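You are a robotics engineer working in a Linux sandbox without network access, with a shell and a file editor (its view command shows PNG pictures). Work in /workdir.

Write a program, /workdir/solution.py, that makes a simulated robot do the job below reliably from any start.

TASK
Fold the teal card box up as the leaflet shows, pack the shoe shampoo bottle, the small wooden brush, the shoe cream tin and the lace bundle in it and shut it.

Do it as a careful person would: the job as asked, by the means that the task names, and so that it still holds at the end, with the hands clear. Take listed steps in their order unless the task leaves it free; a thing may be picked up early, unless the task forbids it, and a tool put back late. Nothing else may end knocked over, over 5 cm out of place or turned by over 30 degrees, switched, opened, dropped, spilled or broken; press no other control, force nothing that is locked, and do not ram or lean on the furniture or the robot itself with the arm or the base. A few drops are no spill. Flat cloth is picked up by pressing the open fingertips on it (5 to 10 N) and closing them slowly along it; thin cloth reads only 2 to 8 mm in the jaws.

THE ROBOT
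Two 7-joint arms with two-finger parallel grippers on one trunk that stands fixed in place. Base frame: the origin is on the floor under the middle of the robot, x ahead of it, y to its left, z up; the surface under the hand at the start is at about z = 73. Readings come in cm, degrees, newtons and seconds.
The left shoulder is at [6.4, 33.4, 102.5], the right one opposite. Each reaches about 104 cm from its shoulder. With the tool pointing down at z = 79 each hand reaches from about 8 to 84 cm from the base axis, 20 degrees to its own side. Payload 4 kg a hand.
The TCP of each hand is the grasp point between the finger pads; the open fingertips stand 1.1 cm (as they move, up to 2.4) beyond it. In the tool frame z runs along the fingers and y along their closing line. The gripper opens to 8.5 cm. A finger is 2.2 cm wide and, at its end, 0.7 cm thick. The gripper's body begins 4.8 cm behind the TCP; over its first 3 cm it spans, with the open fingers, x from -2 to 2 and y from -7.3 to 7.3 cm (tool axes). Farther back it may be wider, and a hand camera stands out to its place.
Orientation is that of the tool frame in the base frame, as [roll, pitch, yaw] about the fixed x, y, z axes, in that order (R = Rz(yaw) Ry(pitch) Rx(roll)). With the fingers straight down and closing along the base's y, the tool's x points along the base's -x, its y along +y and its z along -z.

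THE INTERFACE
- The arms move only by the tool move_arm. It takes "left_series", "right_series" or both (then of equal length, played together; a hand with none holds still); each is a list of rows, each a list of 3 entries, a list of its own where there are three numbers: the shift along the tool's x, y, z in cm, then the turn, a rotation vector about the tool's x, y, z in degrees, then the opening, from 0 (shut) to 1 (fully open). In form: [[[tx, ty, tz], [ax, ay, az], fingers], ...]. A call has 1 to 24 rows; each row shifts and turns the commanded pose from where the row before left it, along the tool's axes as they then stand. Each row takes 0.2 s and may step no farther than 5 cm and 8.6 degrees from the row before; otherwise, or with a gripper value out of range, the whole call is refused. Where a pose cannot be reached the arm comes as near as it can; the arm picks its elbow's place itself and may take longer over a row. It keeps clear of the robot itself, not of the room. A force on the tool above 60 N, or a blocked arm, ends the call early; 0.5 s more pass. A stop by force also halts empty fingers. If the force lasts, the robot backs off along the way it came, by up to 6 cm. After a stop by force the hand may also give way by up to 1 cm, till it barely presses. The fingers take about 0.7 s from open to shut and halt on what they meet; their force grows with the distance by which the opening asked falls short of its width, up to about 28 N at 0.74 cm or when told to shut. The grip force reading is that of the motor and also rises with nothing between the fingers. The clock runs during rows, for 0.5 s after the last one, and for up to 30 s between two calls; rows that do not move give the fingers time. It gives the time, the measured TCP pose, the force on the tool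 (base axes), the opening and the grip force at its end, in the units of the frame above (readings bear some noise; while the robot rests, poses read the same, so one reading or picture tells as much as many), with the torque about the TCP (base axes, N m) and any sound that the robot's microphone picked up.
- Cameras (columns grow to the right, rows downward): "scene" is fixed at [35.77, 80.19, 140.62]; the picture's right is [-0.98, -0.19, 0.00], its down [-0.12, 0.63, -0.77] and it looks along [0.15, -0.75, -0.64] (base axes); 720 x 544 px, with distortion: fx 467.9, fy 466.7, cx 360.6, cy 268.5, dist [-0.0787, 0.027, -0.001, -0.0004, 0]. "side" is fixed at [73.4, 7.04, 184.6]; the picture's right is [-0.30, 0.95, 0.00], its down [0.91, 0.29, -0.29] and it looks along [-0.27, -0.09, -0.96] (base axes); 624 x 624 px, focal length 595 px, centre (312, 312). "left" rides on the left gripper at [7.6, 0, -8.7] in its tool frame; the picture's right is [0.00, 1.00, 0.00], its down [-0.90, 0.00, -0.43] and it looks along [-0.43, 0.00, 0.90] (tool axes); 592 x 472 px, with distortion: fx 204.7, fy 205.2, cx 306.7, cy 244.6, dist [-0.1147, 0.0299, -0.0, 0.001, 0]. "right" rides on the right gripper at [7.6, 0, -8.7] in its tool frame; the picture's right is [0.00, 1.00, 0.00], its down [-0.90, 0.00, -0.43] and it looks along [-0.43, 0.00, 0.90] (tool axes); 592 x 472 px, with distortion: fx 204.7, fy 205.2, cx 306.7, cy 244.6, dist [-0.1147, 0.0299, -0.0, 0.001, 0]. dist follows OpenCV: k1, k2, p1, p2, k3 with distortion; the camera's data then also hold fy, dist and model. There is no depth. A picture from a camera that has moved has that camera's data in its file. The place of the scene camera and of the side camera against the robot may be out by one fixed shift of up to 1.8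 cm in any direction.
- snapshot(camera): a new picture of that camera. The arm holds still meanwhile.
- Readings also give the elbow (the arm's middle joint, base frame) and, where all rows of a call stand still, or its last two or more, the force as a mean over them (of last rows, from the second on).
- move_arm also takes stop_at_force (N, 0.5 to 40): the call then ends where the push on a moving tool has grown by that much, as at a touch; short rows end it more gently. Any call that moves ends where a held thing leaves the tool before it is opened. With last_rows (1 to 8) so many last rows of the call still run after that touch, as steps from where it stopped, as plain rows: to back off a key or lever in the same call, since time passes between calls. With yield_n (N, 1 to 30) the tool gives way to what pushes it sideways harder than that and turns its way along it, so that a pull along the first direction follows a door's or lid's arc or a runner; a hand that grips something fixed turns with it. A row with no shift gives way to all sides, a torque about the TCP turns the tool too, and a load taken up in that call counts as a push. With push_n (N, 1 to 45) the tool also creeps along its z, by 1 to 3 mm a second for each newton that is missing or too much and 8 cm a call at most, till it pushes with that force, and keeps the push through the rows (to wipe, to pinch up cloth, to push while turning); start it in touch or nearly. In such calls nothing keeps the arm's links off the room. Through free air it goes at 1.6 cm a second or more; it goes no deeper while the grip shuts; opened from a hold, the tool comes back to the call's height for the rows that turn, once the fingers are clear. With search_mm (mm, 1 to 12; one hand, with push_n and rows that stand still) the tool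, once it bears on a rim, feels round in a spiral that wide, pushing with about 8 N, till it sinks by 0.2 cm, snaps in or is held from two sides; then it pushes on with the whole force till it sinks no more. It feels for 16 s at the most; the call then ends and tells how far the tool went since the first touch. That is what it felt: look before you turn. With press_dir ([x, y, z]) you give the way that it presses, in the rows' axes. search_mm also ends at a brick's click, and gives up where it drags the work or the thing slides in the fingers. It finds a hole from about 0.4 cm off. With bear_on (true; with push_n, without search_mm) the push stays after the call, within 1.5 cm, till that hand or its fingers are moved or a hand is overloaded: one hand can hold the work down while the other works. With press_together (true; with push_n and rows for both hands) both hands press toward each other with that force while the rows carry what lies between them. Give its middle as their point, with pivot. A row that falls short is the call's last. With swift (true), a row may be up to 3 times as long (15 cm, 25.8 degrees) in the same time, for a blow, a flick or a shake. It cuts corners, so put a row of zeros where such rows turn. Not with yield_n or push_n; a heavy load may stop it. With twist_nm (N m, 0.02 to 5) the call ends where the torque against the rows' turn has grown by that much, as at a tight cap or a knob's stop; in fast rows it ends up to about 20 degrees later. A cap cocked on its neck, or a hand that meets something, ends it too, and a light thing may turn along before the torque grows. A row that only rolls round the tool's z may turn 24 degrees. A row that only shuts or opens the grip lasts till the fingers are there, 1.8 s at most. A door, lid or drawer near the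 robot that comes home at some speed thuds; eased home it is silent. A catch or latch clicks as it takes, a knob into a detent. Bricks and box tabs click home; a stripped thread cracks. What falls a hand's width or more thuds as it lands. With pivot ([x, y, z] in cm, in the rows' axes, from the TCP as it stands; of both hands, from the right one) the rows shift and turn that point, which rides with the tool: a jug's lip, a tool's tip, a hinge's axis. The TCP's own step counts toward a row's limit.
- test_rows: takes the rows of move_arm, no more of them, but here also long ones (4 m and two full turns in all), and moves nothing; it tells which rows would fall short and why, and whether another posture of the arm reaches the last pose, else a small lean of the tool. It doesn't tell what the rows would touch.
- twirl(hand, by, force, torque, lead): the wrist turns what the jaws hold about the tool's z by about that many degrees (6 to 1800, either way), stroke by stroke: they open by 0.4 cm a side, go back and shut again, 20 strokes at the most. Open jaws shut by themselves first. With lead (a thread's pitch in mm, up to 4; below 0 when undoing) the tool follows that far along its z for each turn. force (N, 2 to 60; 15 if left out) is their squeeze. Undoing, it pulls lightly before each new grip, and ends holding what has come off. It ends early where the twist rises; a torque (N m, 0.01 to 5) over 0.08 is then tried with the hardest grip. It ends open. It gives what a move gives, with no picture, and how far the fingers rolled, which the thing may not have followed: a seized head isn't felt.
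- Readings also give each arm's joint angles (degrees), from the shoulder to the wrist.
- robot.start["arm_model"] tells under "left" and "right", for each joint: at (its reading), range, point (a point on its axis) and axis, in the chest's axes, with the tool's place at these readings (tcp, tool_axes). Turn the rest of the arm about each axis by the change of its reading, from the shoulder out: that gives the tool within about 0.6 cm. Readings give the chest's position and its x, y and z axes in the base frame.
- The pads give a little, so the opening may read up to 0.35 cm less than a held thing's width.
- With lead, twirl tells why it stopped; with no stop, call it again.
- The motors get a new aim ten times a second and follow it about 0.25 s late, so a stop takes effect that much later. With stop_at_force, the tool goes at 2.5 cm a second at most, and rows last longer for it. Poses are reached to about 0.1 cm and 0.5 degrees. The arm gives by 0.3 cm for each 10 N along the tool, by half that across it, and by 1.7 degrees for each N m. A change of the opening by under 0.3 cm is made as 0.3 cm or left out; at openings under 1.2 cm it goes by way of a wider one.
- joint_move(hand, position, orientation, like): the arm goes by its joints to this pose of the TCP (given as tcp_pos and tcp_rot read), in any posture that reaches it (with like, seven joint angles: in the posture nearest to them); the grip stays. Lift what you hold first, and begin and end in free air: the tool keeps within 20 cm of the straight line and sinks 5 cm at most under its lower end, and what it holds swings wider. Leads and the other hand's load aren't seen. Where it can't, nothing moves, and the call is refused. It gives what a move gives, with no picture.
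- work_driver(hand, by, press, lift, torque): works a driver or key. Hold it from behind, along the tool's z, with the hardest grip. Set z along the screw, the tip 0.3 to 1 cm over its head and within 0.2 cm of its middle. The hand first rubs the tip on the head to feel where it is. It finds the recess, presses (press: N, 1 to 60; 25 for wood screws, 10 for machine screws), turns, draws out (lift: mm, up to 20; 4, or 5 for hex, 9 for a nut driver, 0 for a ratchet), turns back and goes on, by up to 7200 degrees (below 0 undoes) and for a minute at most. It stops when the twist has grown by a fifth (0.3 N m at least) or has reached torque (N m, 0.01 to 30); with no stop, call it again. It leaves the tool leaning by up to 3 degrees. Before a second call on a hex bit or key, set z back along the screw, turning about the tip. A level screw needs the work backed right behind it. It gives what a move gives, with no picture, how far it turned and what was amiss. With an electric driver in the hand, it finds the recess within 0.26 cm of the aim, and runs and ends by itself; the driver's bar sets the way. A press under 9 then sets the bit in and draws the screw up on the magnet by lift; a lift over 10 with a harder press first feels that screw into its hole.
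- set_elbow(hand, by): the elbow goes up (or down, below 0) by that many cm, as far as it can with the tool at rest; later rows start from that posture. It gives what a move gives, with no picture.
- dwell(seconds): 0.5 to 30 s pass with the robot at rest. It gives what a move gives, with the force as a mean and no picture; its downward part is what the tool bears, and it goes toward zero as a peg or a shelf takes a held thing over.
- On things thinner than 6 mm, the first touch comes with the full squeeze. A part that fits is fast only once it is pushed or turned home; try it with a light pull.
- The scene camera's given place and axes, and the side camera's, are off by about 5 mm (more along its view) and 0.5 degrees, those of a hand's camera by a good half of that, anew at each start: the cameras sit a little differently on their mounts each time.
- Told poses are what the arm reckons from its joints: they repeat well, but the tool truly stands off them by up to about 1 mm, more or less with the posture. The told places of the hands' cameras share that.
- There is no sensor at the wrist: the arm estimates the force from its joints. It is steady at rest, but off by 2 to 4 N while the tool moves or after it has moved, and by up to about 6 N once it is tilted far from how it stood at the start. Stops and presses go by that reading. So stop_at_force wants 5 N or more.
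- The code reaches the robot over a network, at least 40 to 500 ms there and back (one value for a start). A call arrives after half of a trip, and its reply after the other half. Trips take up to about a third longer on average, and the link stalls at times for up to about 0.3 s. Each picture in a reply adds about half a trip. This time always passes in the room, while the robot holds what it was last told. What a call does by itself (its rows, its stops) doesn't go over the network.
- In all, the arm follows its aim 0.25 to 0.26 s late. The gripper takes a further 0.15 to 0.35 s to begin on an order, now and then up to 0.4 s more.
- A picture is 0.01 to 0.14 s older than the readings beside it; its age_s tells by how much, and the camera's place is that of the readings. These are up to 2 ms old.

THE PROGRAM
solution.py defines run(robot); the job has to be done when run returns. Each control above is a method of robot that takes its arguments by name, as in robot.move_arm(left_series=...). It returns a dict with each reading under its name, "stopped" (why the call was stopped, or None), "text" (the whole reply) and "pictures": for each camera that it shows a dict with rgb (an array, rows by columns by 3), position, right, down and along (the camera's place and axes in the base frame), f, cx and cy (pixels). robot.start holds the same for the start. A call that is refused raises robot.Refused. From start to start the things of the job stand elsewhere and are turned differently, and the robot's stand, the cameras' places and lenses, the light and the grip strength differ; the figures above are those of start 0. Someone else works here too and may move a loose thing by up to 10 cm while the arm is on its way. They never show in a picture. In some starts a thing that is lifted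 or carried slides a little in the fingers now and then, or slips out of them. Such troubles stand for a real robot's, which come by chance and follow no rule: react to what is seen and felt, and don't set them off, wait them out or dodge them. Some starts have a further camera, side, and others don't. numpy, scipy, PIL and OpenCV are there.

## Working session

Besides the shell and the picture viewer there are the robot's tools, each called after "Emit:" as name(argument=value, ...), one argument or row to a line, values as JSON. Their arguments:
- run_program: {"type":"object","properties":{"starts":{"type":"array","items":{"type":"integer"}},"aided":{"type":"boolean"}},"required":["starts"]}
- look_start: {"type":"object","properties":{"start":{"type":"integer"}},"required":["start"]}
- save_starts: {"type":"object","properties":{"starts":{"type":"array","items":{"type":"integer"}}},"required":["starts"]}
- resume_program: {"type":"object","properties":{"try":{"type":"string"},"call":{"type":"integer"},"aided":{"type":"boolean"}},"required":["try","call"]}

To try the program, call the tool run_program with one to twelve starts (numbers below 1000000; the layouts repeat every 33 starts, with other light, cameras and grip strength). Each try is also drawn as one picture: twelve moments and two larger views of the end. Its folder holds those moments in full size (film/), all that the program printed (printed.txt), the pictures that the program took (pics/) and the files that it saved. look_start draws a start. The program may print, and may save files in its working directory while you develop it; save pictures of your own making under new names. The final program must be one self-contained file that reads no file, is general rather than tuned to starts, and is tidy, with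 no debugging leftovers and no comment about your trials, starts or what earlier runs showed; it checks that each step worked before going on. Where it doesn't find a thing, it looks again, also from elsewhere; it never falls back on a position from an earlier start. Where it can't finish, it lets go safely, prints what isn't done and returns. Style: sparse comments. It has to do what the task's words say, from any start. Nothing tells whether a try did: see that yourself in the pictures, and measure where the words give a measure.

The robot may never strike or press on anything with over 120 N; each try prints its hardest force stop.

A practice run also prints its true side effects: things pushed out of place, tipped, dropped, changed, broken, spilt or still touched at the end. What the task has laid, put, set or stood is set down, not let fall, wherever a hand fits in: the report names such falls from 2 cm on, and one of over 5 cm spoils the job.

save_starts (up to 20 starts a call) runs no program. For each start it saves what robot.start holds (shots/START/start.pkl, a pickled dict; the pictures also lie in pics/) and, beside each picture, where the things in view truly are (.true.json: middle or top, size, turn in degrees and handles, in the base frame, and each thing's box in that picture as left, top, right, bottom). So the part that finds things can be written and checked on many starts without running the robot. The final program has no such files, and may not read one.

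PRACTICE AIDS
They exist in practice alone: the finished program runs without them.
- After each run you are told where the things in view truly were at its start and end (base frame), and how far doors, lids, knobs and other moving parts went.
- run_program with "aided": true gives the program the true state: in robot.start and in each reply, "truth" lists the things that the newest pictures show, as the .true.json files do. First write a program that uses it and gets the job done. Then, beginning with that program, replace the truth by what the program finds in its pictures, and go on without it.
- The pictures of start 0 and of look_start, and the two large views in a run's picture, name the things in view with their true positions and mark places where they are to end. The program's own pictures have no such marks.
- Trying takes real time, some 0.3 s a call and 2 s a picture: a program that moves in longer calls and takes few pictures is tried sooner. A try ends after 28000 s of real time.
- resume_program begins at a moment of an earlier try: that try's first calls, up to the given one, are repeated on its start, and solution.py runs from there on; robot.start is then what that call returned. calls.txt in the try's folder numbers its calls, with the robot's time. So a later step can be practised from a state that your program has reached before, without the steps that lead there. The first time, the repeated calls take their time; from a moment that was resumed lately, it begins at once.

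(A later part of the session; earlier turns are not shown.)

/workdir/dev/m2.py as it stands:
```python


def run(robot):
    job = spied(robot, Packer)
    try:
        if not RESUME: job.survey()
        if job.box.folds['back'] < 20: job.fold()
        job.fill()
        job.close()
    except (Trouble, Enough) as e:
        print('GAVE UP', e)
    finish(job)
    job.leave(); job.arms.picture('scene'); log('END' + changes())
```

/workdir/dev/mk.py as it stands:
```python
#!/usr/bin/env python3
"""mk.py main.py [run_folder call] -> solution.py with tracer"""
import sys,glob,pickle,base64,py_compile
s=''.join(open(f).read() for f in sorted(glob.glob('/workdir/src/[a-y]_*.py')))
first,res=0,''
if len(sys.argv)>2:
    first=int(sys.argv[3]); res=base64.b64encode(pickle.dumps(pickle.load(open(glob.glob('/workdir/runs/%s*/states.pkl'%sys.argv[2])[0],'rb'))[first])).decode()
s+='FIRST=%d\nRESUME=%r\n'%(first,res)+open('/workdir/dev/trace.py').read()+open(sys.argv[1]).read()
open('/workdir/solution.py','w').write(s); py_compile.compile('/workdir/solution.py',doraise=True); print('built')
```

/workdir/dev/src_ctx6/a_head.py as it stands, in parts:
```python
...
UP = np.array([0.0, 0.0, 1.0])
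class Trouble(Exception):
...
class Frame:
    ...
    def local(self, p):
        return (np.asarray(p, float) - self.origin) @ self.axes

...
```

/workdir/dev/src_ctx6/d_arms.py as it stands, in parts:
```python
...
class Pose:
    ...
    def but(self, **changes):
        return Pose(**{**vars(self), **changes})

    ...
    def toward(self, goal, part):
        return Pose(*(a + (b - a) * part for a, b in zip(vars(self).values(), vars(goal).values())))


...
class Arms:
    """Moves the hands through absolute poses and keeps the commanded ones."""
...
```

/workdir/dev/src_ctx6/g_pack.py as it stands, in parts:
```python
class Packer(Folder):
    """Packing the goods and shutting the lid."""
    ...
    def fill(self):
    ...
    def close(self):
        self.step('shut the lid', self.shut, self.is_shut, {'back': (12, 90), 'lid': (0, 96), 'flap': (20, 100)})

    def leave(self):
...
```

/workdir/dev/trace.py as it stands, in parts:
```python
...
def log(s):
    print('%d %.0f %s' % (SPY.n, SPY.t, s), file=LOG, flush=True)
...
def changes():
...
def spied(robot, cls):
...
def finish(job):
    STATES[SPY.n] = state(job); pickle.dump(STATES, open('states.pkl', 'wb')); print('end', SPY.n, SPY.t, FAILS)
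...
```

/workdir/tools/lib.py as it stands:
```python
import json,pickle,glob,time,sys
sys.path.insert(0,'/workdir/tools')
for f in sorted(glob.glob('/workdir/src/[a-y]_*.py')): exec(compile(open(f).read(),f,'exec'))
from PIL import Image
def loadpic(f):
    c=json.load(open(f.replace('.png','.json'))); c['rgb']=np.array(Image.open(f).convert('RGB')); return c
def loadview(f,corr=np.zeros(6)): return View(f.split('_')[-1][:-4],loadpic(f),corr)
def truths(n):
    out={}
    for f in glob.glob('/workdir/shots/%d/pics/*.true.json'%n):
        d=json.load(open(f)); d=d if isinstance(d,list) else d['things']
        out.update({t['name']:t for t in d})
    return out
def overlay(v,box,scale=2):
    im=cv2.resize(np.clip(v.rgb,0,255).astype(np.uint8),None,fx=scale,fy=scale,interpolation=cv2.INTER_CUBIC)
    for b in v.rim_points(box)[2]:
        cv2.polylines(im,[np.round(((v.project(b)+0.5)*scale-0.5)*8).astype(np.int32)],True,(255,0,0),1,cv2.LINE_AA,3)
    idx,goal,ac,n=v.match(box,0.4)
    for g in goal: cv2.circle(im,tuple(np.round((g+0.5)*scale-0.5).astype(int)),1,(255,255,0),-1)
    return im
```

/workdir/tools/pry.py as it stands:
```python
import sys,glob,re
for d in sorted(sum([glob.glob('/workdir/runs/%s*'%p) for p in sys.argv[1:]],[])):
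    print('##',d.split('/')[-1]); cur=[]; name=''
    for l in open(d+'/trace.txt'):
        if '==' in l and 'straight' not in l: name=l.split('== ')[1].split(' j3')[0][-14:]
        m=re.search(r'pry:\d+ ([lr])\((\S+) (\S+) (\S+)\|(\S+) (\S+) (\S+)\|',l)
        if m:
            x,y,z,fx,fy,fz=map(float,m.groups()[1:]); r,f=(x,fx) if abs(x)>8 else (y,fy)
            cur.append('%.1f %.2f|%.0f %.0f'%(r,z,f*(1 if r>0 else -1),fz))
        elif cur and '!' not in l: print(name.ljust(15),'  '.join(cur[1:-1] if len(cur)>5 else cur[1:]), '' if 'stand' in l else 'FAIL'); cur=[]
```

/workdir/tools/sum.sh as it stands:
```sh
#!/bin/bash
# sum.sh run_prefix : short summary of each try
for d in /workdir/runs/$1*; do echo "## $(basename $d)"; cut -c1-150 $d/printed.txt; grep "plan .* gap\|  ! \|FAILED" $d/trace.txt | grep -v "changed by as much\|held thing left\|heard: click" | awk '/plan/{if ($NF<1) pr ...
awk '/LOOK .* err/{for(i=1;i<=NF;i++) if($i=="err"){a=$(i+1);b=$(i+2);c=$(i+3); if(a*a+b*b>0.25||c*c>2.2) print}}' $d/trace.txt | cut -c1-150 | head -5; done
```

```bash
cd /workdir; python3 dev/mk.py dev/m2.py
```

```text
built
```

Emit:
run_program(
  starts=[73,75,77,80,82,153],
)

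```text
start 73: the program ran to its end; ended at 732 s after 373 calls; force stops 0; side effects: none; picture: runs/052_start73/film.png
truly, at the start (base frame, cm): teal card box middle [60.6, 23.8, 73.1], turned -24.0 degrees; shoe shampoo bottle middle [56.2, -26.4, 74.4], turned 35.0 degrees; teal card box inside top [60.7, 23.9, 73.3], turned -24.0 degrees; small wooden brush middle [59.9, -31.9, 74.5], turned 30.0 degrees; shoe cream tin middle [63.6, -37.8, 74.4], turned 33.0 degrees; lace bundle middle [67.4, -43.6, 74.3], turned 37.0 degrees; cream goods tray middle [61.7, -34.8, 73.6], turned 33.0 degrees; teal card box inner wall middle [53.0, 6.9, 73.1], turned to 0.0 degrees (shut 90.0, open 0.0); teal card box left front ear middle [43.9, 18.5, 73.1], turned to -0.0 degrees (shut 90.0, open 0.0); teal card box wall top middle [54.3, 9.8, 73.1], turned to -0.0 degrees (shut 90.0, open 0.0); teal card box front wall middle [55.6, 12.8, 73.1], turned to -0.0 degrees (shut 90.0, open 0.0); teal card box left side middle [48.8, 29.2, 73.1], turned to 0.0 degrees (shut 90.0, open 0.0); teal card box right front ear middle [67.6, 7.6, 73.1], turned to -0.0 degrees (shut 90.0, open 0.0)
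truly, at the end (base frame, cm): teal card box middle [50.5, 3.5, 73.1], turned 0.0 degrees; shoe shampoo bottle middle [45.1, 4.2, 74.3], turned 90.0 degrees; teal card box inside top [50.5, 3.6, 73.3], turned 0.0 degrees; small wooden brush middle [56.4, 2.0, 74.4], turned 90.0 degrees; shoe cream tin middle [50.6, 9.0, 74.3], turned 127.0 degrees; lace bundle middle [50.8, 1.0, 74.2], turned 90.0 degrees; teal card box wall top middle [50.5, -5.4, 79.0], turned to 83.7 degrees (shut 90.0, open 0.0); teal card box left front ear middle [43.2, -5.4, 76.1], turned to 89.6 degrees (shut 90.0, open 0.0); teal card box front wall middle [50.5, -5.7, 76.1], turned to 89.5 degrees (shut 90.0, open 0.0); teal card box inner wall middle [50.5, -5.0, 76.2], turned to 95.5 degrees (shut 90.0, open 0.0); teal card box lid flap middle [50.5, -4.7, 76.2], turned to 89.3 degrees (shut 90.0, open 0.0); teal card box right front ear middle [57.7, -5.4, 76.1], turned to 89.6 degrees (shut 90.0, open 0.0); teal card box lid middle [50.5, 4.0, 78.8], turned to 90.9 degrees (shut 90.0, open 0.0); teal card box left lid wing middle [41.0, 3.6, 76.5], turned to 95.0 degrees (shut 90.0, open 0.0); teal card box left side middle [40.3, 3.5, 76.1], turned to 89.3 degrees (shut 90.0, open 0.0); cream goods tray middle [61.7, -34.8, 73.6], turned 33.0 degrees
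truly, parts that move: teal card box inner wall turns from 90 (shut) to 0 (open) degrees: 0 at the start, 0 to 129.5 on the way, 95.5 at the end; teal card box left front ear turns from 90 (shut) to 0 (open) degrees: -0 at the start, -48.8 to 150.8 on the way, 89.6 at the end; teal card box wall top turns from 90 (shut) to 0 (open) degrees: -0 at the start, -0.6 to 85.8 on the way, 83.7 at the end; teal card box front wall turns from 90 (shut) to 0 (open) degrees: -0 at the start, -0.5 to 90.4 on the way, 89.5 at the end; teal card box left side turns from 90 (shut) to 0 (open) degrees: 0 at the start, -0.1 to 151.9 on the way, 89.3 at the end; teal card box right front ear turns from 90 (shut) to 0 (open) degrees: -0 at the start, -47.8 to 150.2 on the way, 89.6 at the end; teal card box lid turns from 90 (shut) to 0 (open) degrees: 0 at the start, -0.8 to 90.9 on the way, 90.9 at the end; teal card box left lid wing turns from 90 (shut) to 0 (open) degrees: 0 at the start, -0.2 to 160.9 on the way, 95 at the end
end 371 726.0 []

start 75: the program ran to its end; ended at 764 s after 396 calls; force stops 0; side effects: none; picture: runs/052_start75/film.png
truly, at the start (base frame, cm): teal card box middle [60.5, 29.4, 73.1], turned 32.0 degrees; shoe shampoo bottle middle [69.5, -38.1, 74.4], turned -152.0 degrees; teal card box inside top [60.4, 29.6, 73.3], turned 32.0 degrees; small wooden brush middle [66.5, -32.2, 74.5], turned -157.0 degrees; shoe cream tin middle [63.5, -25.9, 74.4], turned -154.0 degrees; lace bundle middle [60.5, -19.7, 74.3], turned -150.0 degrees; teal card box left side middle [49.4, 22.5, 73.1], turned to 0.0 degrees (shut 90.0, open 0.0); teal card box left front ear middle [55.6, 12.6, 73.1], turned to -0.0 degrees (shut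 90.0, open 0.0); teal card box left back ear middle [43.2, 32.6, 73.1], turned to 0.0 degrees (shut 90.0, open 0.0); teal card box front wall middle [66.8, 19.2, 73.1], turned to -0.0 degrees (shut 90.0, open 0.0); teal card box back wall middle [54.1, 39.7, 73.1], turned to -0.0 degrees (shut 90.0, open 0.0); teal card box wall top middle [68.5, 16.4, 73.1], turned to 0.0 degrees (shut 90.0, open 0.0); teal card box inner wall middle [70.2, 13.7, 73.1], turned to 0.0 degrees (shut 90.0, open 0.0); teal card box left lid wing middle [37.7, 43.5, 73.1], turned to 0.0 degrees (shut 90.0, open 0.0); teal card box right side middle [71.6, 36.3, 73.1], turned to -0.0 degrees (shut 90.0, open 0.0); teal card box right front ear middle [77.8, 26.3, 73.1], turned to -0.0 degrees (shut 90.0, open 0.0)
truly, at the end (base frame, cm): teal card box middle [50.7, 3.1, 73.1], turned 1.0 degrees; shoe shampoo bottle middle [45.2, 1.4, 74.3], turned -89.0 degrees; teal card box inside top [50.7, 3.3, 73.3], turned 1.0 degrees; small wooden brush middle [56.5, 1.2, 74.4], turned -89.0 degrees; shoe cream tin middle [50.6, 8.3, 74.3], turned -71.0 degrees; lace bundle middle [51.0, 0.3, 74.2], turned -89.0 degrees; teal card box wall top middle [50.8, -5.8, 79.0], turned to 88.0 degrees (shut 90.0, open 0.0); teal card box left front ear middle [43.6, -5.8, 76.1], turned to 89.6 degrees (shut 90.0, open 0.0); teal card box front wall middle [50.8, -6.1, 76.1], turned to 89.5 degrees (shut 90.0, open 0.0); teal card box inner wall middle [50.8, -5.4, 76.1], turned to 91.3 degrees (shut 90.0, open 0.0); teal card box lid flap middle [50.8, -4.9, 76.2], turned to 86.8 degrees (shut 90.0, open 0.0); teal card box right front ear middle [58.0, -5.6, 76.1], turned to 89.6 degrees (shut 90.0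, open 0.0); teal card box lid middle [50.7, 3.8, 78.8], turned to 93.1 degrees (shut 90.0, open 0.0); teal card box left lid wing middle [41.2, 3.4, 76.5], turned to 94.7 degrees (shut 90.0, open 0.0); teal card box left side middle [40.5, 3.0, 76.1], turned to 89.4 degrees (shut 90.0, open 0.0); cream goods tray middle [65.1, -29.2, 73.6], turned -154.0 degrees
truly, parts that move: teal card box left side turns from 90 (shut) to 0 (open) degrees: 0 at the start, -0.1 to 151 on the way, 89.4 at the end; teal card box left front ear turns from 90 (shut) to 0 (open) degrees: -0 at the start, -44.9 to 151.5 on the way, 89.6 at the end; teal card box left back ear turns from 90 (shut) to 0 (open) degrees: 0 at the start, -44.8 to 149.9 on the way, 89.5 at the end; teal card box front wall turns from 90 (shut) to 0 (open) degrees: -0 at the start, -0.8 to 90.4 on the way, 89.5 at the end; teal card box back wall turns from 90 (shut) to 0 (open) degrees: -0 at the start, -1 to 90.4 on the way, 87.4 at the end; teal card box wall top turns from 90 (shut) to 0 (open) degrees: 0 at the start, -0.1 to 91.4 on the way, 88 at the end; teal card box inner wall turns from 90 (shut) to 0 (open) degrees: 0 at the start, 0 to 132.4 on the way, 91.3 at the end; teal card box left lid wing turns from 90 (shut) to 0 (open) degrees: 0 at the start, -0.1 to 160.9 on the way, 94.7 at the end
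end 394 758.9 []

start 77: the program ran to its end; ended at 830 s after 453 calls; force stops 0; side effects: none; picture: runs/052_start77/film.png
truly, at the start (base frame, cm): teal card box middle [58.1, 26.3, 73.1], turned 160.0 degrees; shoe shampoo bottle middle [62.7, -22.8, 74.4], turned -35.0 degrees; teal card box inside top [58.1, 26.1, 73.3], turned 160.0 degrees; small wooden brush middle [58.8, -28.2, 74.5], turned -40.0 degrees; shoe cream tin middle [54.6, -33.8, 74.4], turned -37.0 degrees; lace bundle middle [50.5, -39.3, 74.3], turned -33.0 degrees; cream goods tray middle [56.8, -30.9, 73.6], turned -37.0 degrees; teal card box right back ear middle [41.8, 19.8, 73.1], turned to 0.0 degrees (shut 90.0, open 0.0); teal card box right lid wing middle [38.6, 8.0, 73.1], turned to 0.0 degrees (shut 90.0, open 0.0); teal card box back wall middle [53.9, 15.0, 73.1], turned to -0.0 degrees (shut 90.0, open 0.0); teal card box lid middle [49.9, 4.1, 73.1], turned to 0.0 degrees (shut 90.0, open 0.0); teal card box right side middle [45.9, 30.8, 73.1], turned to 0.0 degrees (shut 90.0, open 0.0); teal card box lid flap middle [46.1, -6.3, 73.1], turned to 0.0 degrees (shut 90.0, open 0.0); teal card box left back ear middle [66.3, 10.7, 73.1], turned to 0.0 degrees (shut 90.0, open 0.0); teal card box left lid wing middle [61.0, -0.4, 73.1], turned to 0.0 degrees (shut 90.0, open 0.0); teal card box right front ear middle [50.0, 41.9, 73.1], turned to -0.0 degrees (shut 90.0, open 0.0)
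truly, at the end (base frame, cm): teal card box middle [54.1, 3.3, 73.1], turned 1.0 degrees; shoe shampoo bottle middle [48.6, 4.2, 74.3], turned 91.0 degrees; teal card box inside top [54.1, 3.5, 73.3], turned 1.0 degrees; small wooden brush middle [59.9, 2.1, 74.4], turned 91.0 degrees; shoe cream tin middle [54.0, 8.6, 74.3], turned 51.0 degrees; lace bundle middle [54.4, 1.0, 74.2], turned 91.0 degrees; teal card box wall top middle [54.2, -5.6, 79.0], turned to 80.3 degrees (shut 90.0, open 0.0); teal card box left front ear middle [47.0, -5.6, 76.1], turned to 89.6 degrees (shut 90.0, open 0.0); teal card box front wall middle [54.2, -5.9, 76.1], turned to 89.6 degrees (shut 90.0, open 0.0); teal card box inner wall middle [54.2, -5.2, 76.2], turned to 98.9 degrees (shut 90.0, open 0.0); teal card box lid flap middle [54.2, -4.8, 76.2], turned to 89.1 degrees (shut 90.0, open 0.0); cream goods tray middle [56.8, -30.9, 73.6], turned -37.0 degrees; teal card box left lid wing middle [44.6, 3.4, 76.5], turned to 94.3 degrees (shut 90.0, open 0.0); teal card box lid middle [54.1, 3.8, 78.8], turned to 91.1 degrees (shut 90.0, open 0.0); teal card box left side middle [43.9, 3.2, 76.1], turned to 89.3 degrees (shut 90.0, open 0.0); teal card box right front ear middle [61.5, -5.5, 76.1], turned to 89.6 degrees (shut 90.0, open 0.0)
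truly, parts that move: teal card box right back ear turns from 90 (shut) to 0 (open) degrees: 0 at the start, -42.4 to 150.4 on the way, 89.9 at the end; teal card box right lid wing turns from 90 (shut) to 0 (open) degrees: 0 at the start, 0 to 160.9 on the way, 95 at the end; teal card box back wall turns from 90 (shut) to 0 (open) degrees: -0 at the start, -3 to 90.4 on the way, 90 at the end; teal card box lid turns from 90 (shut) to 0 (open) degrees: 0 at the start, -0.8 to 91.1 on the way, 91.1 at the end; teal card box right side turns from 90 (shut) to 0 (open) degrees: 0 at the start, 0 to 150.3 on the way, 89.3 at the end; teal card box lid flap turns from 90 (shut) to 0 (open) degrees: 0 at the start, 0 to 102.3 on the way, 89.1 at the end; teal card box left back ear turns from 90 (shut) to 0 (open) degrees: 0 at the start, -36.7 to 150 on the way, 89.6 at the end; teal card box left lid wing turns from 90 (shut) to 0 (open) degrees: 0 at the start, 0 to 160 on the way, 94.3 at the end
fold a side up: the card slipped off the finger
fold a lid wing up: the card slipped off the finger
end 451 825.3 ['fold a side up', 'fold a lid wing up']

start 80: the program ran to its end; ended at 734 s after 366 calls; force stops 0; side effects: none; picture: runs/052_start80/film.png
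truly, at the start (base frame, cm): teal card box middle [61.2, 29.7, 73.1], turned -4.0 degrees; shoe shampoo bottle middle [62.6, -34.0, 74.4], turned 180.0 degrees; teal card box inside top [61.2, 29.8, 73.3], turned -4.0 degrees; small wooden brush middle [62.7, -27.4, 74.5], turned 175.0 degrees; shoe cream tin middle [63.0, -20.4, 74.4], turned 178.0 degrees; lace bundle middle [63.3, -13.5, 74.3], turned -178.0 degrees; teal card box left front ear middle [47.4, 18.8, 73.1], turned to -0.0 degrees (shut 90.0, open 0.0); teal card box front wall middle [60.4, 17.6, 73.1], turned to -0.0 degrees (shut 90.0, open 0.0); teal card box wall top middle [60.2, 14.4, 73.1], turned to -0.0 degrees (shut 90.0, open 0.0); teal card box inner wall middle [60.0, 11.2, 73.1], turned to 0.0 degrees (shut 90.0, open 0.0); teal card box left side middle [48.2, 30.5, 73.1], turned to 0.0 degrees (shut 90.0, open 0.0); cream goods tray middle [62.8, -24.0, 73.6], turned 178.0 degrees; teal card box right front ear middle [73.5, 17.1, 73.1], turned to -0.0 degrees (shut 90.0, open 0.0); teal card box left back ear middle [48.9, 42.2, 73.1], turned to 0.0 degrees (shut 90.0, open 0.0); teal card box right side middle [74.3, 28.8, 73.1], turned to 0.0 degrees (shut 90.0, open 0.0); teal card box back wall middle [62.0, 41.7, 73.1], turned to -0.0 degrees (shut 90.0, open 0.0)
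truly, at the end (base frame, cm): teal card box middle [55.5, 3.7, 73.1], turned 2.0 degrees; shoe shampoo bottle middle [50.0, 2.1, 74.3], turned -88.0 degrees; teal card box inside top [55.5, 3.8, 73.3], turned 2.0 degrees; small wooden brush middle [61.3, 2.4, 74.4], turned -88.0 degrees; shoe cream tin middle [55.3, 9.0, 74.3], turned -103.0 degrees; lace bundle middle [55.8, 1.0, 74.2], turned -88.0 degrees; teal card box wall top middle [55.9, -5.2, 79.0], turned to 84.4 degrees (shut 90.0, open 0.0); teal card box left front ear middle [48.6, -5.5, 76.1], turned to 89.6 degrees (shut 90.0, open 0.0); teal card box front wall middle [55.9, -5.5, 76.1], turned to 89.5 degrees (shut 90.0, open 0.0); teal card box inner wall middle [55.9, -4.8, 76.2], turned to 94.9 degrees (shut 90.0, open 0.0); teal card box lid flap middle [55.8, -4.3, 76.2], turned to 86.8 degrees (shut 90.0, open 0.0); cream goods tray middle [62.8, -24.0, 73.6], turned 178.0 degrees; teal card box right front ear middle [63.1, -4.9, 76.1], turned to 89.6 degrees (shut 90.0, open 0.0); teal card box lid middle [55.5, 4.4, 78.8], turned to 93.0 degrees (shut 90.0, open 0.0); teal card box left lid wing middle [46.0, 3.7, 76.5], turned to 94.5 degrees (shut 90.0, open 0.0); teal card box left side middle [45.3, 3.3, 76.1], turned to 89.4 degrees (shut 90.0, open 0.0)
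truly, parts that move: teal card box left front ear turns from 90 (shut) to 0 (open) degrees: -0 at the start, -41.2 to 150.2 on the way, 89.6 at the end; teal card box front wall turns from 90 (shut) to 0 (open) degrees: -0 at the start, -1 to 90.4 on the way, 89.5 at the end; teal card box wall top turns from 90 (shut) to 0 (open) degrees: -0 at the start, -0.4 to 87.4 on the way, 84.4 at the end; teal card box inner wall turns from 90 (shut) to 0 (open) degrees: 0 at the start, 0 to 130.8 on the way, 94.9 at the end; teal card box left side turns from 90 (shut) to 0 (open) degrees: 0 at the start, -2.8 to 150 on the way, 89.4 at the end; teal card box right front ear turns from 90 (shut) to 0 (open) degrees: -0 at the start, -39.8 to 149.7 on the way, 89.6 at the end; teal card box left back ear turns from 90 (shut) to 0 (open) degrees: 0 at the start, -41.2 to 150.1 on the way, 89.7 at the end; teal card box right side turns from 90 (shut) to 0 (open) degrees: 0 at the start, 0 to 149.5 on the way, 89.4 at the end
end 364 728.3 []

start 82: the program ran to its end; ended at 822 s after 390 calls; force stops 0; side effects: none; picture: runs/052_start82/film.png
truly, at the start (base frame, cm): teal card box middle [56.8, 26.4, 73.1], turned 151.0 degrees; shoe shampoo bottle middle [57.5, -29.7, 74.4], turned 104.0 degrees; teal card box inside top [56.8, 26.2, 73.3], turned 151.0 degrees; small wooden brush middle [64.0, -28.3, 74.5], turned 99.0 degrees; shoe cream tin middle [70.8, -26.8, 74.4], turned 102.0 degrees; lace bundle middle [77.6, -25.4, 74.3], turned 106.0 degrees; cream goods tray middle [67.3, -27.6, 73.6], turned 102.0 degrees; teal card box back wall middle [51.0, 15.8, 73.1], turned to -0.0 degrees (shut 90.0, open 0.0); teal card box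 left back ear middle [62.6, 9.8, 73.1], turned to 0.0 degrees (shut 90.0, open 0.0); teal card box lid middle [45.5, 5.6, 73.1], turned to -0.0 degrees (shut 90.0, open 0.0); teal card box left lid wing middle [55.8, -0.4, 73.1], turned to 0.0 degrees (shut 90.0, open 0.0); teal card box right back ear middle [39.7, 22.3, 73.1], turned to 0.0 degrees (shut 90.0, open 0.0); teal card box left side middle [68.3, 20.1, 73.1], turned to 0.0 degrees (shut 90.0, open 0.0); teal card box right lid wing middle [34.8, 11.1, 73.1], turned to 0.0 degrees (shut 90.0, open 0.0); teal card box lid flap middle [40.1, -4.1, 73.1], turned to 0.0 degrees (shut 90.0, open 0.0); teal card box right side middle [45.4, 32.6, 73.1], turned to 0.0 degrees (shut 90.0, open 0.0)
truly, at the end (base frame, cm): teal card box middle [49.7, 3.1, 73.1], turned 0.0 degrees; shoe shampoo bottle middle [44.3, 1.7, 74.3], turned -90.0 degrees; teal card box inside top [49.7, 3.3, 73.3], turned 0.0 degrees; small wooden brush middle [55.5, 1.4, 74.4], turned -91.0 degrees; shoe cream tin middle [49.7, 8.4, 74.3], turned -174.0 degrees; lace bundle middle [49.9, 0.4, 74.2], turned -91.0 degrees; teal card box wall top middle [49.6, -5.8, 79.0], turned to 82.5 degrees (shut 90.0, open 0.0); teal card box front wall middle [49.6, -6.1, 76.1], turned to 89.6 degrees (shut 90.0, open 0.0); teal card box left front ear middle [42.4, -5.7, 76.1], turned to 89.6 degrees (shut 90.0, open 0.0); teal card box inner wall middle [49.6, -5.4, 76.2], turned to 96.8 degrees (shut 90.0, open 0.0); teal card box lid flap middle [49.7, -5.0, 76.2], turned to 89.1 degrees (shut 90.0, open 0.0); teal card box right front ear middle [56.9, -5.8, 76.1], turned to 89.6 degrees (shut 90.0, open 0.0); teal card box lid middle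 [49.7, 3.6, 78.8], turned to 91.1 degrees (shut 90.0, open 0.0); teal card box left lid wing middle [40.2, 3.3, 76.5], turned to 94.8 degrees (shut 90.0, open 0.0); teal card box left side middle [39.5, 3.2, 76.1], turned to 89.3 degrees (shut 90.0, open 0.0); cream goods tray middle [67.3, -27.6, 73.6], turned 102.0 degrees
truly, parts that move: teal card box back wall turns from 90 (shut) to 0 (open) degrees: -0 at the start, -3 to 90.4 on the way, 90 at the end; teal card box left back ear turns from 90 (shut) to 0 (open) degrees: 0 at the start, -31.5 to 149.8 on the way, 89.6 at the end; teal card box lid turns from 90 (shut) to 0 (open) degrees: -0 at the start, -0.9 to 91.1 on the way, 91.1 at the end; teal card box left lid wing turns from 90 (shut) to 0 (open) degrees: 0 at the start, -2.8 to 160.3 on the way, 94.8 at the end; teal card box right back ear turns from 90 (shut) to 0 (open) degrees: 0 at the start, -50 to 150.2 on the way, 89.8 at the end; teal card box left side turns from 90 (shut) to 0 (open) degrees: 0 at the start, 0 to 147.8 on the way, 89.3 at the end; teal card box right lid wing turns from 90 (shut) to 0 (open) degrees: 0 at the start, 0 to 161.2 on the way, 95.4 at the end; teal card box lid flap turns from 90 (shut) to 0 (open) degrees: 0 at the start, 0 to 103 on the way, 89.1 at the end
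end 388 816.1 []

start 153: the program ran to its end; ended at 808 s after 397 calls; force stops 0; side effects: none; picture: runs/052_start153/film.png
truly, at the start (base frame, cm): teal card box middle [59.6, 27.2, 73.1], turned -157.0 degrees; shoe shampoo bottle middle [74.3, -21.8, 74.4], turned -80.0 degrees; teal card box inside top [59.7, 27.1, 73.3], turned -157.0 degrees; small wooden brush middle [67.7, -22.8, 74.5], turned -85.0 degrees; shoe cream tin middle [60.8, -23.7, 74.4], turned -82.0 degrees; lace bundle middle [54.0, -24.6, 74.3], turned -78.0 degrees; teal card box right side middle [47.6, 22.1, 73.1], turned to 0.0 degrees (shut 90.0, open 0.0); teal card box right back ear middle [52.3, 11.3, 73.1], turned to 0.0 degrees (shut 90.0, open 0.0); teal card box back wall middle [64.4, 16.1, 73.1], turned to -0.0 degrees (shut 90.0, open 0.0); teal card box right front ear middle [43.0, 32.9, 73.1], turned to -0.0 degrees (shut 90.0, open 0.0); teal card box right lid wing middle [58.1, 0.5, 73.1], turned to 0.0 degrees (shut 90.0, open 0.0); teal card box front wall middle [54.8, 38.3, 73.1], turned to -0.0 degrees (shut 90.0, open 0.0); cream goods tray middle [64.4, -23.2, 73.6], turned -82.0 degrees; teal card box lid middle [68.9, 5.5, 73.1], turned to 0.0 degrees (shut 90.0, open 0.0); teal card box wall top middle [53.5, 41.3, 73.1], turned to -0.0 degrees (shut 90.0, open 0.0); teal card box left side middle [71.6, 32.4, 73.1], turned to 0.0 degrees (shut 90.0, open 0.0)
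truly, at the end (base frame, cm): teal card box middle [53.8, 3.4, 73.1], turned -1.0 degrees; shoe shampoo bottle middle [48.4, 2.1, 74.3], turned -91.0 degrees; teal card box inside top [53.8, 3.6, 73.3], turned -1.0 degrees; small wooden brush middle [59.7, 1.8, 74.4], turned -91.0 degrees; shoe cream tin middle [53.9, 8.8, 74.3], turned -4.0 degrees; lace bundle middle [54.0, 0.6, 74.2], turned 89.0 degrees; teal card box wall top middle [53.7, -5.4, 79.0], turned to 81.1 degrees (shut 90.0, open 0.0); teal card box left front ear middle [46.4, -5.3, 76.1], turned to 89.6 degrees (shut 90.0, open 0.0); teal card box front wall middle [53.7, -5.8, 76.1], turned to 89.6 degrees (shut 90.0, open 0.0); teal card box inner wall middle [53.7, -5.1, 76.2], turned to 98.1 degrees (shut 90.0, open 0.0); teal card box lid flap middle [53.7, -4.7, 76.2], turned to 89.2 degrees (shut 90.0, open 0.0); teal card box right front ear middle [60.9, -5.6, 76.1], turned to 89.6 degrees (shut 90.0, open 0.0); teal card box lid middle [53.8, 3.9, 78.8], turned to 91.1 degrees (shut 90.0, open 0.0); cream goods tray middle [64.4, -23.2, 73.6], turned -82.0 degrees; teal card box left lid wing middle [44.4, 3.8, 76.5], turned to 95.6 degrees (shut 90.0, open 0.0); teal card box left side middle [43.6, 3.6, 76.1], turned to 89.3 degrees (shut 90.0, open 0.0)
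truly, parts that move: teal card box right side turns from 90 (shut) to 0 (open) degrees: 0 at the start, -0.6 to 150.5 on the way, 89.3 at the end; teal card box right back ear turns from 90 (shut) to 0 (open) degrees: 0 at the start, -43.7 to 151.4 on the way, 89.9 at the end; teal card box back wall turns from 90 (shut) to 0 (open) degrees: -0 at the start, -3 to 90.4 on the way, 90 at the end; teal card box right front ear turns from 90 (shut) to 0 (open) degrees: -0 at the start, -43.8 to 149.3 on the way, 89.6 at the end; teal card box right lid wing turns from 90 (shut) to 0 (open) degrees: 0 at the start, 0 to 158.6 on the way, 93.7 at the end; teal card box front wall turns from 90 (shut) to 0 (open) degrees: -0 at the start, -0 to 90.5 on the way, 89.6 at the end; teal card box lid turns from 90 (shut) to 0 (open) degrees: 0 at the start, -0.8 to 91.1 on the way, 91.1 at the end; teal card box wall top turns from 90 (shut) to 0 (open) degrees: -0 at the start, -0.1 to 82.9 on the way, 81.1 at the end
end 395 802.0 []
```

```bash
cd /workdir; tools/sum.sh 052 | grep -v "plan"; python3 tools/pry.py 052_start77 052_start80; for d in runs/052_*; do echo $d $(grep -c SPOT $d/trace.txt) $(grep SPOT $d/trace.txt | grep -o "bundle sc[0-9.]*" | head -2 | tr '\n' ' ') $(grep SPOT $d/trace.txt | grep -o "bottle sc[0-9.]*" | head -2| tr '\n' ' ') $(grep -c NONE $d/trace.txt); done
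```

```text
## 052_start153
end 395 802.0 []
## 052_start73
end 371 726.0 []
## 052_start75
end 394 758.9 []
## 052_start77
fold a side up: the card slipped off the finger
fold a lid wing up: the card slipped off the finger
end 451 825.3 ['fold a side up', 'fold a lid wing up']
## 052_start80
end 364 728.3 []
## 052_start82
end 388 816.1 []
## 052_start77
ld a side up 0  17.1 0.05|-0 6  16.0 0.02|20 11  15.7 0.19|15 1  15.7 0.21|18 1 FAIL
ld a side up 1  17.3 0.03|2 8  16.5 0.03|22 13  16.1 0.04|17 0  15.0 3.32|21 9 
ld a side up 0  -17.2 0.06|-2 3  -16.0 0.05|19 2  -15.9 0.56|19 0  -14.4 3.90|13 7 
e front wall 0  -22.6 0.06|0 3  -21.7 0.06|21 4  -21.5 0.48|18 1  -19.9 4.03|15 9 
 lid wing up 0  -16.2 0.06|2 5  -15.0 0.05|22 11  -14.8 0.17|17 -1  -13.7 3.03|19 9 
 lid wing up 0  16.0 0.04|-2 4  15.0 0.04|22 2  14.9 0.68|21 1  12.3 2.44|-0 -0 FAIL
 lid wing up 1  16.0 0.04|-4 8  15.4 0.25|27 4  15.2 0.94|23 5  13.5 3.48|12 8 
aise the lid 0  38.8 0.05|-1 3  37.8 0.07|21 3  37.7 0.45|20 1  36.1 3.66|15 11 
## 052_start80
ld a side up 0  -17.3 -0.18|1 -1  -16.3 -0.34|21 2  -16.1 0.08|17 1  -14.8 3.45|20 11 
ld a side up 0  17.1 0.01|0 5  15.9 0.02|22 4  15.7 0.48|18 -0  14.3 3.83|13 6 
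e front wall 0  -22.6 0.01|3 6  -21.7 0.00|23 9  -21.7 0.00|21 0  -20.1 3.89|20 12 
 lid wing up 0  -15.9 -0.25|-1 1  -14.8 -0.22|20 6  -14.8 0.07|18 -1  -13.6 3.05|17 10 
 lid wing up 0  16.0 0.01|0 5  15.0 0.05|24 3  14.9 0.63|20 3  13.5 3.58|15 8 
aise the lid 0  38.9 0.01|-1 5  37.8 0.03|20 4  37.8 0.42|19 1  36.2 3.56|15 11 
runs/052_start153 10 bundle sc0.36 bundle sc0.36 bottle sc0.41 bottle sc0.60 0
runs/052_start73 10 bundle sc0.58 bundle sc0.51 bottle sc0.33 bottle sc0.45 0
runs/052_start75 10 bundle sc0.26 bundle sc0.30 bottle sc0.28 bottle sc0.44 0
runs/052_start77 10 bundle sc0.40 bundle sc0.35 bottle sc0.34 bottle sc0.55 0
runs/052_start80 10 bundle sc0.36 bundle sc0.51 bottle sc0.32 bottle sc0.58 0
runs/052_start82 10 bundle sc0.34 bundle sc0.45 bottle sc0.44 bottle sc0.70 0
```

View /workdir/runs/052_start77/film.png

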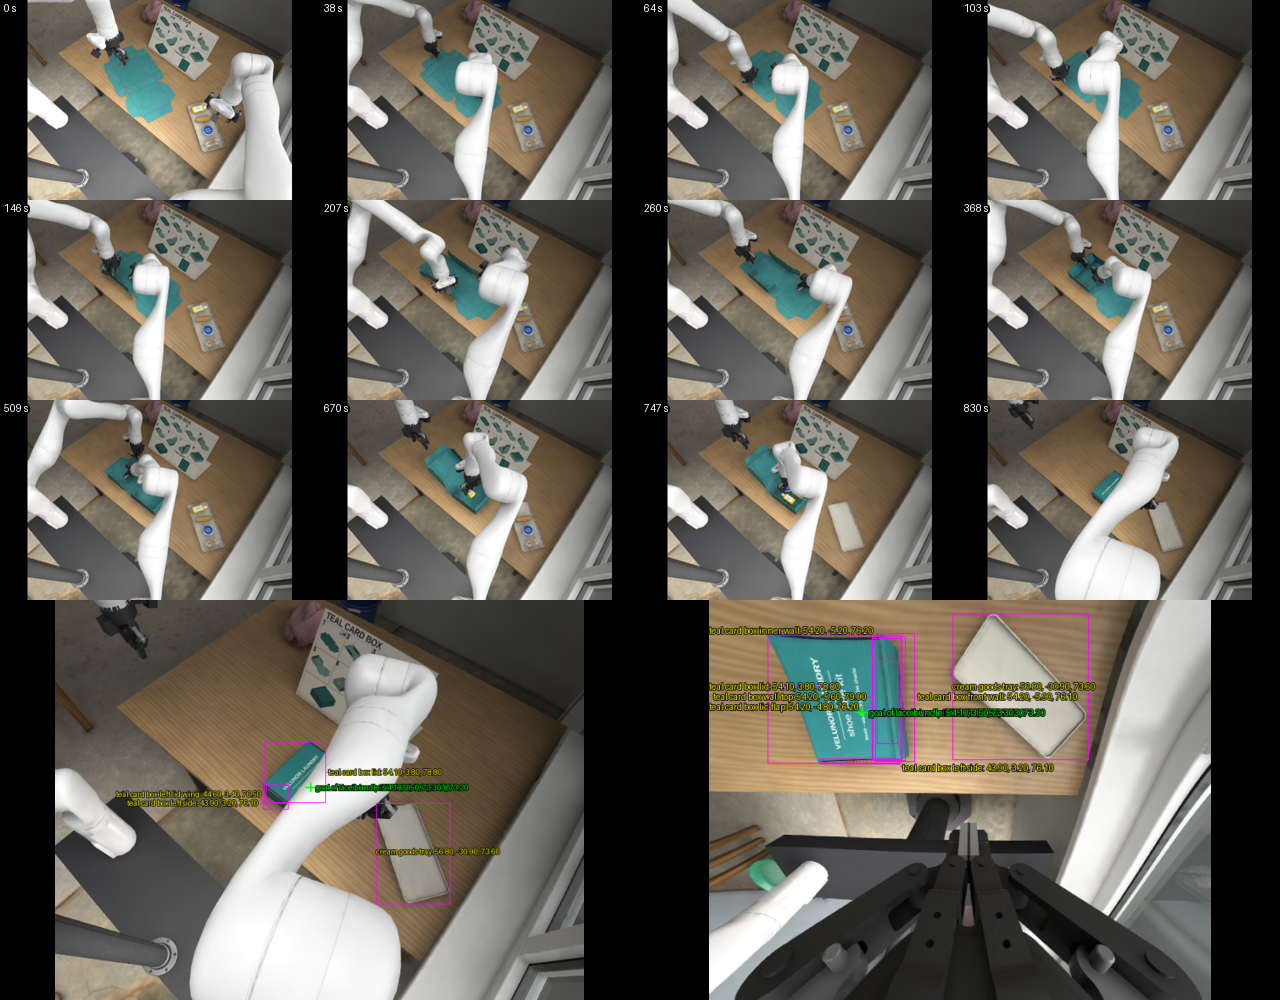

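```bash
cd /workdir && grep "== pack the shoe shampoo\|== shut\|== raise\|== fold a lid" runs/052_start73/trace.txt; cat > dev/m3.py <<'E'


DROPS = SCENARIO
MAXFAIL = 12
_pack1, _move1 = Packer.pack, Arms.move
CUR = [None]
def _pack(self, good, count):
    CUR[0] = good.name.split()[-1]
    return _pack1(self, good, count)
def _drop(self, paths, *a, **k):
    poses = paths.get('right', [])
    if self.loaded and len(poses) == 2 and DROPS.get(CUR[0]) and sys._getframe(2).f_code.co_name == 'pack':
        f = DROPS[CUR[0]].pop(0); box = SPY.job.box
        if f == 'wall':
            f = min(np.linspace(0, 1, 101), key=lambda t: abs(max(abs(box.local(poses[0].toward(poses[1], t).tip)[:2]) / (10.15, 9)) - 1))
        p = poses[0].toward(poses[1], f)
        _move1(self, {'right': [poses[0], p]}); self.loaded = False
        _move1(self, {'right': [p.but(width=p.width + 2)]}, settle=3); _move1(self, {'right': [p]}, settle=3); self.loaded = True
        log('DROPPED %s at %.2f' % (CUR[0], f))
        raise Trouble('injected drop')
    return _move1(self, paths, *a, **k)
Packer.pack, Arms.move = _pack, _drop


def run(robot):
    job = spied(robot, Packer)
    job.arms.clicks = 2
    try:
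        job.fill()
        if SHUT: job.close()
    except (Trouble, Enough) as e:
        print('GAVE UP', e)
    finish(job)
    job.leave(); log('END' + changes())
E
cat > dev/inj.sh <<'E'
#!/bin/bash
# inj.sh RUN CALL SCENARIO SHUT
cd /workdir && sed "s/SCENARIO/$3/; s/if SHUT/if $4/" dev/m3.py > /tmp/m3.py && python3 dev/mk.py /tmp/m3.py $1 $2
E
chmod +x dev/inj.sh
```

```text
189 369 == fold a lid wing up 0 j3 [-12, -12]
217 422 == fold a lid wing up 0 j3 [-14, -16]
244 472 == raise the lid 0 j3 [-13, -16]
277 546 == pack the shoe shampoo bottle 0 j3 [-14, -28]
341 647 == shut the lid 0 j3 [-14, -33]
```

```bash
cd /workdir && dev/inj.sh 052_start73 277 "dict(bottle=[0.42], brush=[0.55], bundle=[0.6], tin=[0.55])" False
```

```text
built
```

Emit:
resume_program(
  try="052_start73",
  call=277,
  aided=true,
)

```text
start 73: the program ran to its end; ended at 824 s after 168 calls; force stops 0; side effects: none; picture: runs/053_start73/film.png
truly, at the start (base frame, cm): teal card box middle [60.6, 23.8, 73.1], turned -24.0 degrees; shoe shampoo bottle middle [56.2, -26.4, 74.4], turned 35.0 degrees; teal card box inside top [60.7, 23.9, 73.3], turned -24.0 degrees; small wooden brush middle [59.9, -31.9, 74.5], turned 30.0 degrees; shoe cream tin middle [63.6, -37.8, 74.4], turned 33.0 degrees; lace bundle middle [67.4, -43.6, 74.3], turned 37.0 degrees; cream goods tray middle [61.7, -34.8, 73.6], turned 33.0 degrees; teal card box inner wall middle [53.0, 6.9, 73.1], turned to 0.0 degrees (shut 90.0, open 0.0); teal card box left front ear middle [43.9, 18.5, 73.1], turned to -0.0 degrees (shut 90.0, open 0.0); teal card box wall top middle [54.3, 9.8, 73.1], turned to -0.0 degrees (shut 90.0, open 0.0); teal card box front wall middle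 [55.6, 12.8, 73.1], turned to -0.0 degrees (shut 90.0, open 0.0); teal card box left side middle [48.8, 29.2, 73.1], turned to 0.0 degrees (shut 90.0, open 0.0); teal card box right front ear middle [67.6, 7.6, 73.1], turned to -0.0 degrees (shut 90.0, open 0.0)
truly, at the end (base frame, cm): teal card box middle [50.8, 3.4, 73.1], turned 1.0 degrees; shoe shampoo bottle middle [45.5, 1.8, 74.3], turned -89.0 degrees; teal card box inside top [50.8, 3.6, 73.3], turned 1.0 degrees; small wooden brush middle [56.6, 1.9, 74.4], turned 91.0 degrees; shoe cream tin middle [50.8, 8.4, 74.3], turned 154.0 degrees; lace bundle middle [51.0, 0.7, 74.2], turned 90.0 degrees; teal card box lid flap middle [50.4, 32.8, 87.7], turned to 45.7 degrees (shut 90.0, open 0.0); teal card box wall top middle [51.0, -5.4, 79.0], turned to 83.7 degrees (shut 90.0, open 0.0); teal card box left front ear middle [43.7, -5.5, 76.1], turned to 89.6 degrees (shut 90.0, open 0.0); teal card box front wall middle [51.0, -5.8, 76.1], turned to 89.5 degrees (shut 90.0, open 0.0); teal card box inner wall middle [51.0, -5.0, 76.2], turned to 95.5 degrees (shut 90.0, open 0.0); teal card box right front ear middle [58.2, -5.3, 76.1], turned to 89.6 degrees (shut 90.0, open 0.0); teal card box left lid wing middle [41.0, 23.8, 82.9], turned to 95.0 degrees (shut 90.0, open 0.0); teal card box lid middle [50.5, 24.9, 80.8], turned to -1.3 degrees (shut 90.0, open 0.0); teal card box left side middle [40.6, 3.3, 76.1], turned to 89.0 degrees (shut 90.0, open 0.0); teal card box right lid wing middle [60.0, 24.1, 82.9], turned to 95.3 degrees (shut 90.0, open 0.0)
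truly, parts that move: teal card box inner wall turns from 90 (shut) to 0 (open) degrees: 0 at the start, 0 to 129.5 on the way, 95.5 at the end; teal card box left front ear turns from 90 (shut) to 0 (open) degrees: -0 at the start, -48.8 to 150.8 on the way, 89.6 at the end; teal card box wall top turns from 90 (shut) to 0 (open) degrees: -0 at the start, -0.6 to 85.8 on the way, 83.7 at the end; teal card box front wall turns from 90 (shut) to 0 (open) degrees: -0 at the start, -0.5 to 90.4 on the way, 89.5 at the end; teal card box left side turns from 90 (shut) to 0 (open) degrees: 0 at the start, -0.1 to 151.9 on the way, 89 at the end; teal card box right front ear turns from 90 (shut) to 0 (open) degrees: -0 at the start, -47.8 to 150.2 on the way, 89.6 at the end; teal card box lid turns from 90 (shut) to 0 (open) degrees: 0 at the start, -1.3 to 0.2 on the way, -1.3 at the end; teal card box left lid wing turns from 90 (shut) to 0 (open) degrees: 0 at the start, -0.2 to 160.9 on the way, 95 at the end
pack the shoe shampoo bottle: injected drop
pack the small wooden brush: injected drop
pack the lace bundle: injected drop
pack the shoe cream tin: injected drop
end 444 818.7 ['pack the shoe shampoo bottle', 'pack the small wooden brush', 'pack the lace bundle', 'pack the shoe cream tin']
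```

```bash
cd /workdir; grep "SPOT\|DROPPED\|  ! \|FAILED" runs/053_start73/trace.txt | cut -c1-210
```

```text
280 552 SPOT bottle sc0.31 err(-1.2 -0.1 1) brush sc0.96 err(-0.3 0.0 0) bundle sc0.56 err(-0.2 0.1 1) tin sc0.85 err(-0.1 0.1 -30) cpu1.0
282 555 SPOT bottle sc0.44 err(-1.2 0.0 0) cpu0.1
289 566 DROPPED bottle at 0.42
305 593 SPOT bottle sc0.37 err(-1.7 0.2 1) cpu0.2
307 598 SPOT bottle sc0.60 err(-1.0 -0.0 1) cpu0.1
315 614   ! stopped in row 1 (right hand): the force on the tool changed by as much as was asked; the commanded pose now lies on the row's line, as far along as the tool got
319 619 SPOT bottle sc0.60 in(-5.4 -0.6) err(-0.9 0.0 -1) cpu0.1
322 624 SPOT brush sc1.05 err(-0.2 0.0 0) cpu0.2
329 636 DROPPED brush at 0.55
345 663 SPOT brush sc0.47 err(-0.8 -0.0 0) cpu0.3
347 666 SPOT brush sc0.47 err(-0.3 0.0 -1) cpu0.2
359 682 SPOT brush sc1.76 in(5.6 -1.6) err(-0.2 0.2 0) cpu0.2
362 688 SPOT bundle sc0.49 err(-0.2 0.0 1) cpu0.2
369 700 DROPPED bundle at 0.60
385 727 SPOT bundle sc0.43 err(-0.3 -0.1 0) cpu0.3
387 730 SPOT bundle sc0.46 err(-0.2 0.0 -1) cpu0.2
395 743   ! stopped in row 1 (right hand): the force on the tool changed by as much as was asked; the commanded pose now lies on the row's line, as far along as the tool got
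399 748 SPOT bundle sc0.96 in(0.1 -2.8) err(-0.1 0.1 0) cpu0.2
403 756 SPOT tin sc0.87 err(-0.1 0.2 -13) cpu0.1
410 767 DROPPED tin at 0.55
426 794 SPOT tin sc0.86 err(-0.2 0.1 -34) cpu0.1
428 797 SPOT tin sc0.88 err(-0.0 0.2 -50) cpu0.1
438 812   ! stopped in row 1 (right hand): the force on the tool changed by as much as was asked; the commanded pose now lies on the row's line, as far along as the tool got
442 817 SPOT tin sc0.80 in(-0.1 4.9) err(0.0 0.1 52) cpu0.1
444 819 SPOT bottle sc0.56 in(-5.4 -0.6) err(-1.0 -0.0 0) brush sc1.77 in(5.6 -1.7) err(-0.1 0.1 -1) bundle sc0.95 in(0.1 -2.9) err(-0.1 -0.0 1) tin sc0.80 in(-0.1 4.9) err(0.0 0.1 52) cpu0.5
```

```bash
cd /workdir && dev/inj.sh 052_start73 277 "dict(bottle=['wall'], brush=['wall'], bundle=['wall'], tin=['wall'])" True
```

```text
built
```

Emit:
resume_program(
  try="052_start73",
  call=277,
  aided=true,
)

```text
start 73: the program ran to its end; ended at 921 s after 211 calls; force stops 0; side effects: kit shampoo was dropped, not set down; shoe shampoo bottle was let fall 5 cm into its place; picture: runs/054_start73/film.png
truly, at the start (base frame, cm): teal card box middle [60.6, 23.8, 73.1], turned -24.0 degrees; shoe shampoo bottle middle [56.2, -26.4, 74.4], turned 35.0 degrees; teal card box inside top [60.7, 23.9, 73.3], turned -24.0 degrees; small wooden brush middle [59.9, -31.9, 74.5], turned 30.0 degrees; shoe cream tin middle [63.6, -37.8, 74.4], turned 33.0 degrees; lace bundle middle [67.4, -43.6, 74.3], turned 37.0 degrees; cream goods tray middle [61.7, -34.8, 73.6], turned 33.0 degrees; teal card box inner wall middle [53.0, 6.9, 73.1], turned to 0.0 degrees (shut 90.0, open 0.0); teal card box left front ear middle [43.9, 18.5, 73.1], turned to -0.0 degrees (shut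 90.0, open 0.0); teal card box wall top middle [54.3, 9.8, 73.1], turned to -0.0 degrees (shut 90.0, open 0.0); teal card box front wall middle [55.6, 12.8, 73.1], turned to -0.0 degrees (shut 90.0, open 0.0); teal card box left side middle [48.8, 29.2, 73.1], turned to 0.0 degrees (shut 90.0, open 0.0); teal card box right front ear middle [67.6, 7.6, 73.1], turned to -0.0 degrees (shut 90.0, open 0.0)
truly, at the end (base frame, cm): teal card box middle [50.8, 4.2, 73.1], turned 1.0 degrees; shoe shampoo bottle middle [48.2, 1.3, 75.2], turned 20.0 degrees; teal card box inside top [50.8, 4.3, 73.3], turned 1.0 degrees; small wooden brush middle [59.9, -31.9, 74.5], turned 30.0 degrees; shoe cream tin middle [63.6, -37.8, 74.4], turned 33.0 degrees; lace bundle middle [67.4, -43.6, 74.3], turned 37.0 degrees; teal card box lid flap middle [50.4, 33.3, 88.0], turned to 45.7 degrees (shut 90.0, open 0.0); teal card box wall top middle [50.9, -4.7, 79.0], turned to 83.6 degrees (shut 90.0, open 0.0); teal card box front wall middle [50.9, -5.0, 76.1], turned to 89.5 degrees (shut 90.0, open 0.0); teal card box inner wall middle [50.9, -4.3, 76.2], turned to 95.7 degrees (shut 90.0, open 0.0); teal card box right front ear middle [58.1, -4.6, 76.1], turned to 89.6 degrees (shut 90.0, open 0.0); teal card box left lid wing middle [41.0, 24.5, 83.1], turned to 95.0 degrees (shut 90.0, open 0.0); teal card box lid middle [50.5, 25.5, 81.0], turned to -0.8 degrees (shut 90.0, open 0.0); teal card box right lid wing middle [60.0, 24.7, 83.1], turned to 95.3 degrees (shut 90.0, open 0.0); teal card box left side middle [40.6, 4.1, 76.1], turned to 89.0 degrees (shut 90.0, open 0.0); cream goods tray middle [61.7, -34.8, 73.6], turned 33.0 degrees
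truly, parts that move: teal card box inner wall turns from 90 (shut) to 0 (open) degrees: 0 at the start, 0 to 95.7 on the way, 95.7 at the end; teal card box left front ear turns from 90 (shut) to 0 (open) degrees: -0 at the start, -0 to 89.6 on the way, 89.6 at the end; teal card box wall top turns from 90 (shut) to 0 (open) degrees: -0 at the start, -0 to 83.8 on the way, 83.6 at the end; teal card box front wall turns from 90 (shut) to 0 (open) degrees: -0 at the start, -0 to 90.5 on the way, 89.5 at the end; teal card box left side turns from 90 (shut) to 0 (open) degrees: 0 at the start, 0 to 89 on the way, 89 at the end; teal card box right front ear turns from 90 (shut) to 0 (open) degrees: -0 at the start, -0 to 90.4 on the way, 89.6 at the end; teal card box lid flap turns from 90 (shut) to 0 (open) degrees: 45.7 at the start, 45.7 to 45.7 on the way, 45.7 at the end; teal card box right side turns from 90 (shut) to 0 (open) degrees: 88.9 at the start, 88.9 to 89 on the way, 89 at the end
pack the shoe shampoo bottle: injected drop
pack the shoe shampoo bottle: stopped in row 1 (right hand): the force on the tool changed by as much as was asked; the commanded pose now lies on the row's line, as far along as the tool got
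pack the shoe shampoo bottle: the shoe shampoo bottle does not stay in place
pack the shoe shampoo bottle: the shoe shampoo bottle does not stay in place
pack the shoe shampoo bottle: the shoe shampoo bottle does not stay in place
GAVE UP could not pack the shoe shampoo bottle
end 484 912.9 ['pack the shoe shampoo bottle', 'pack the shoe shampoo bottle', 'pack the shoe shampoo bottle', 'pack the shoe shampoo bottle']
```

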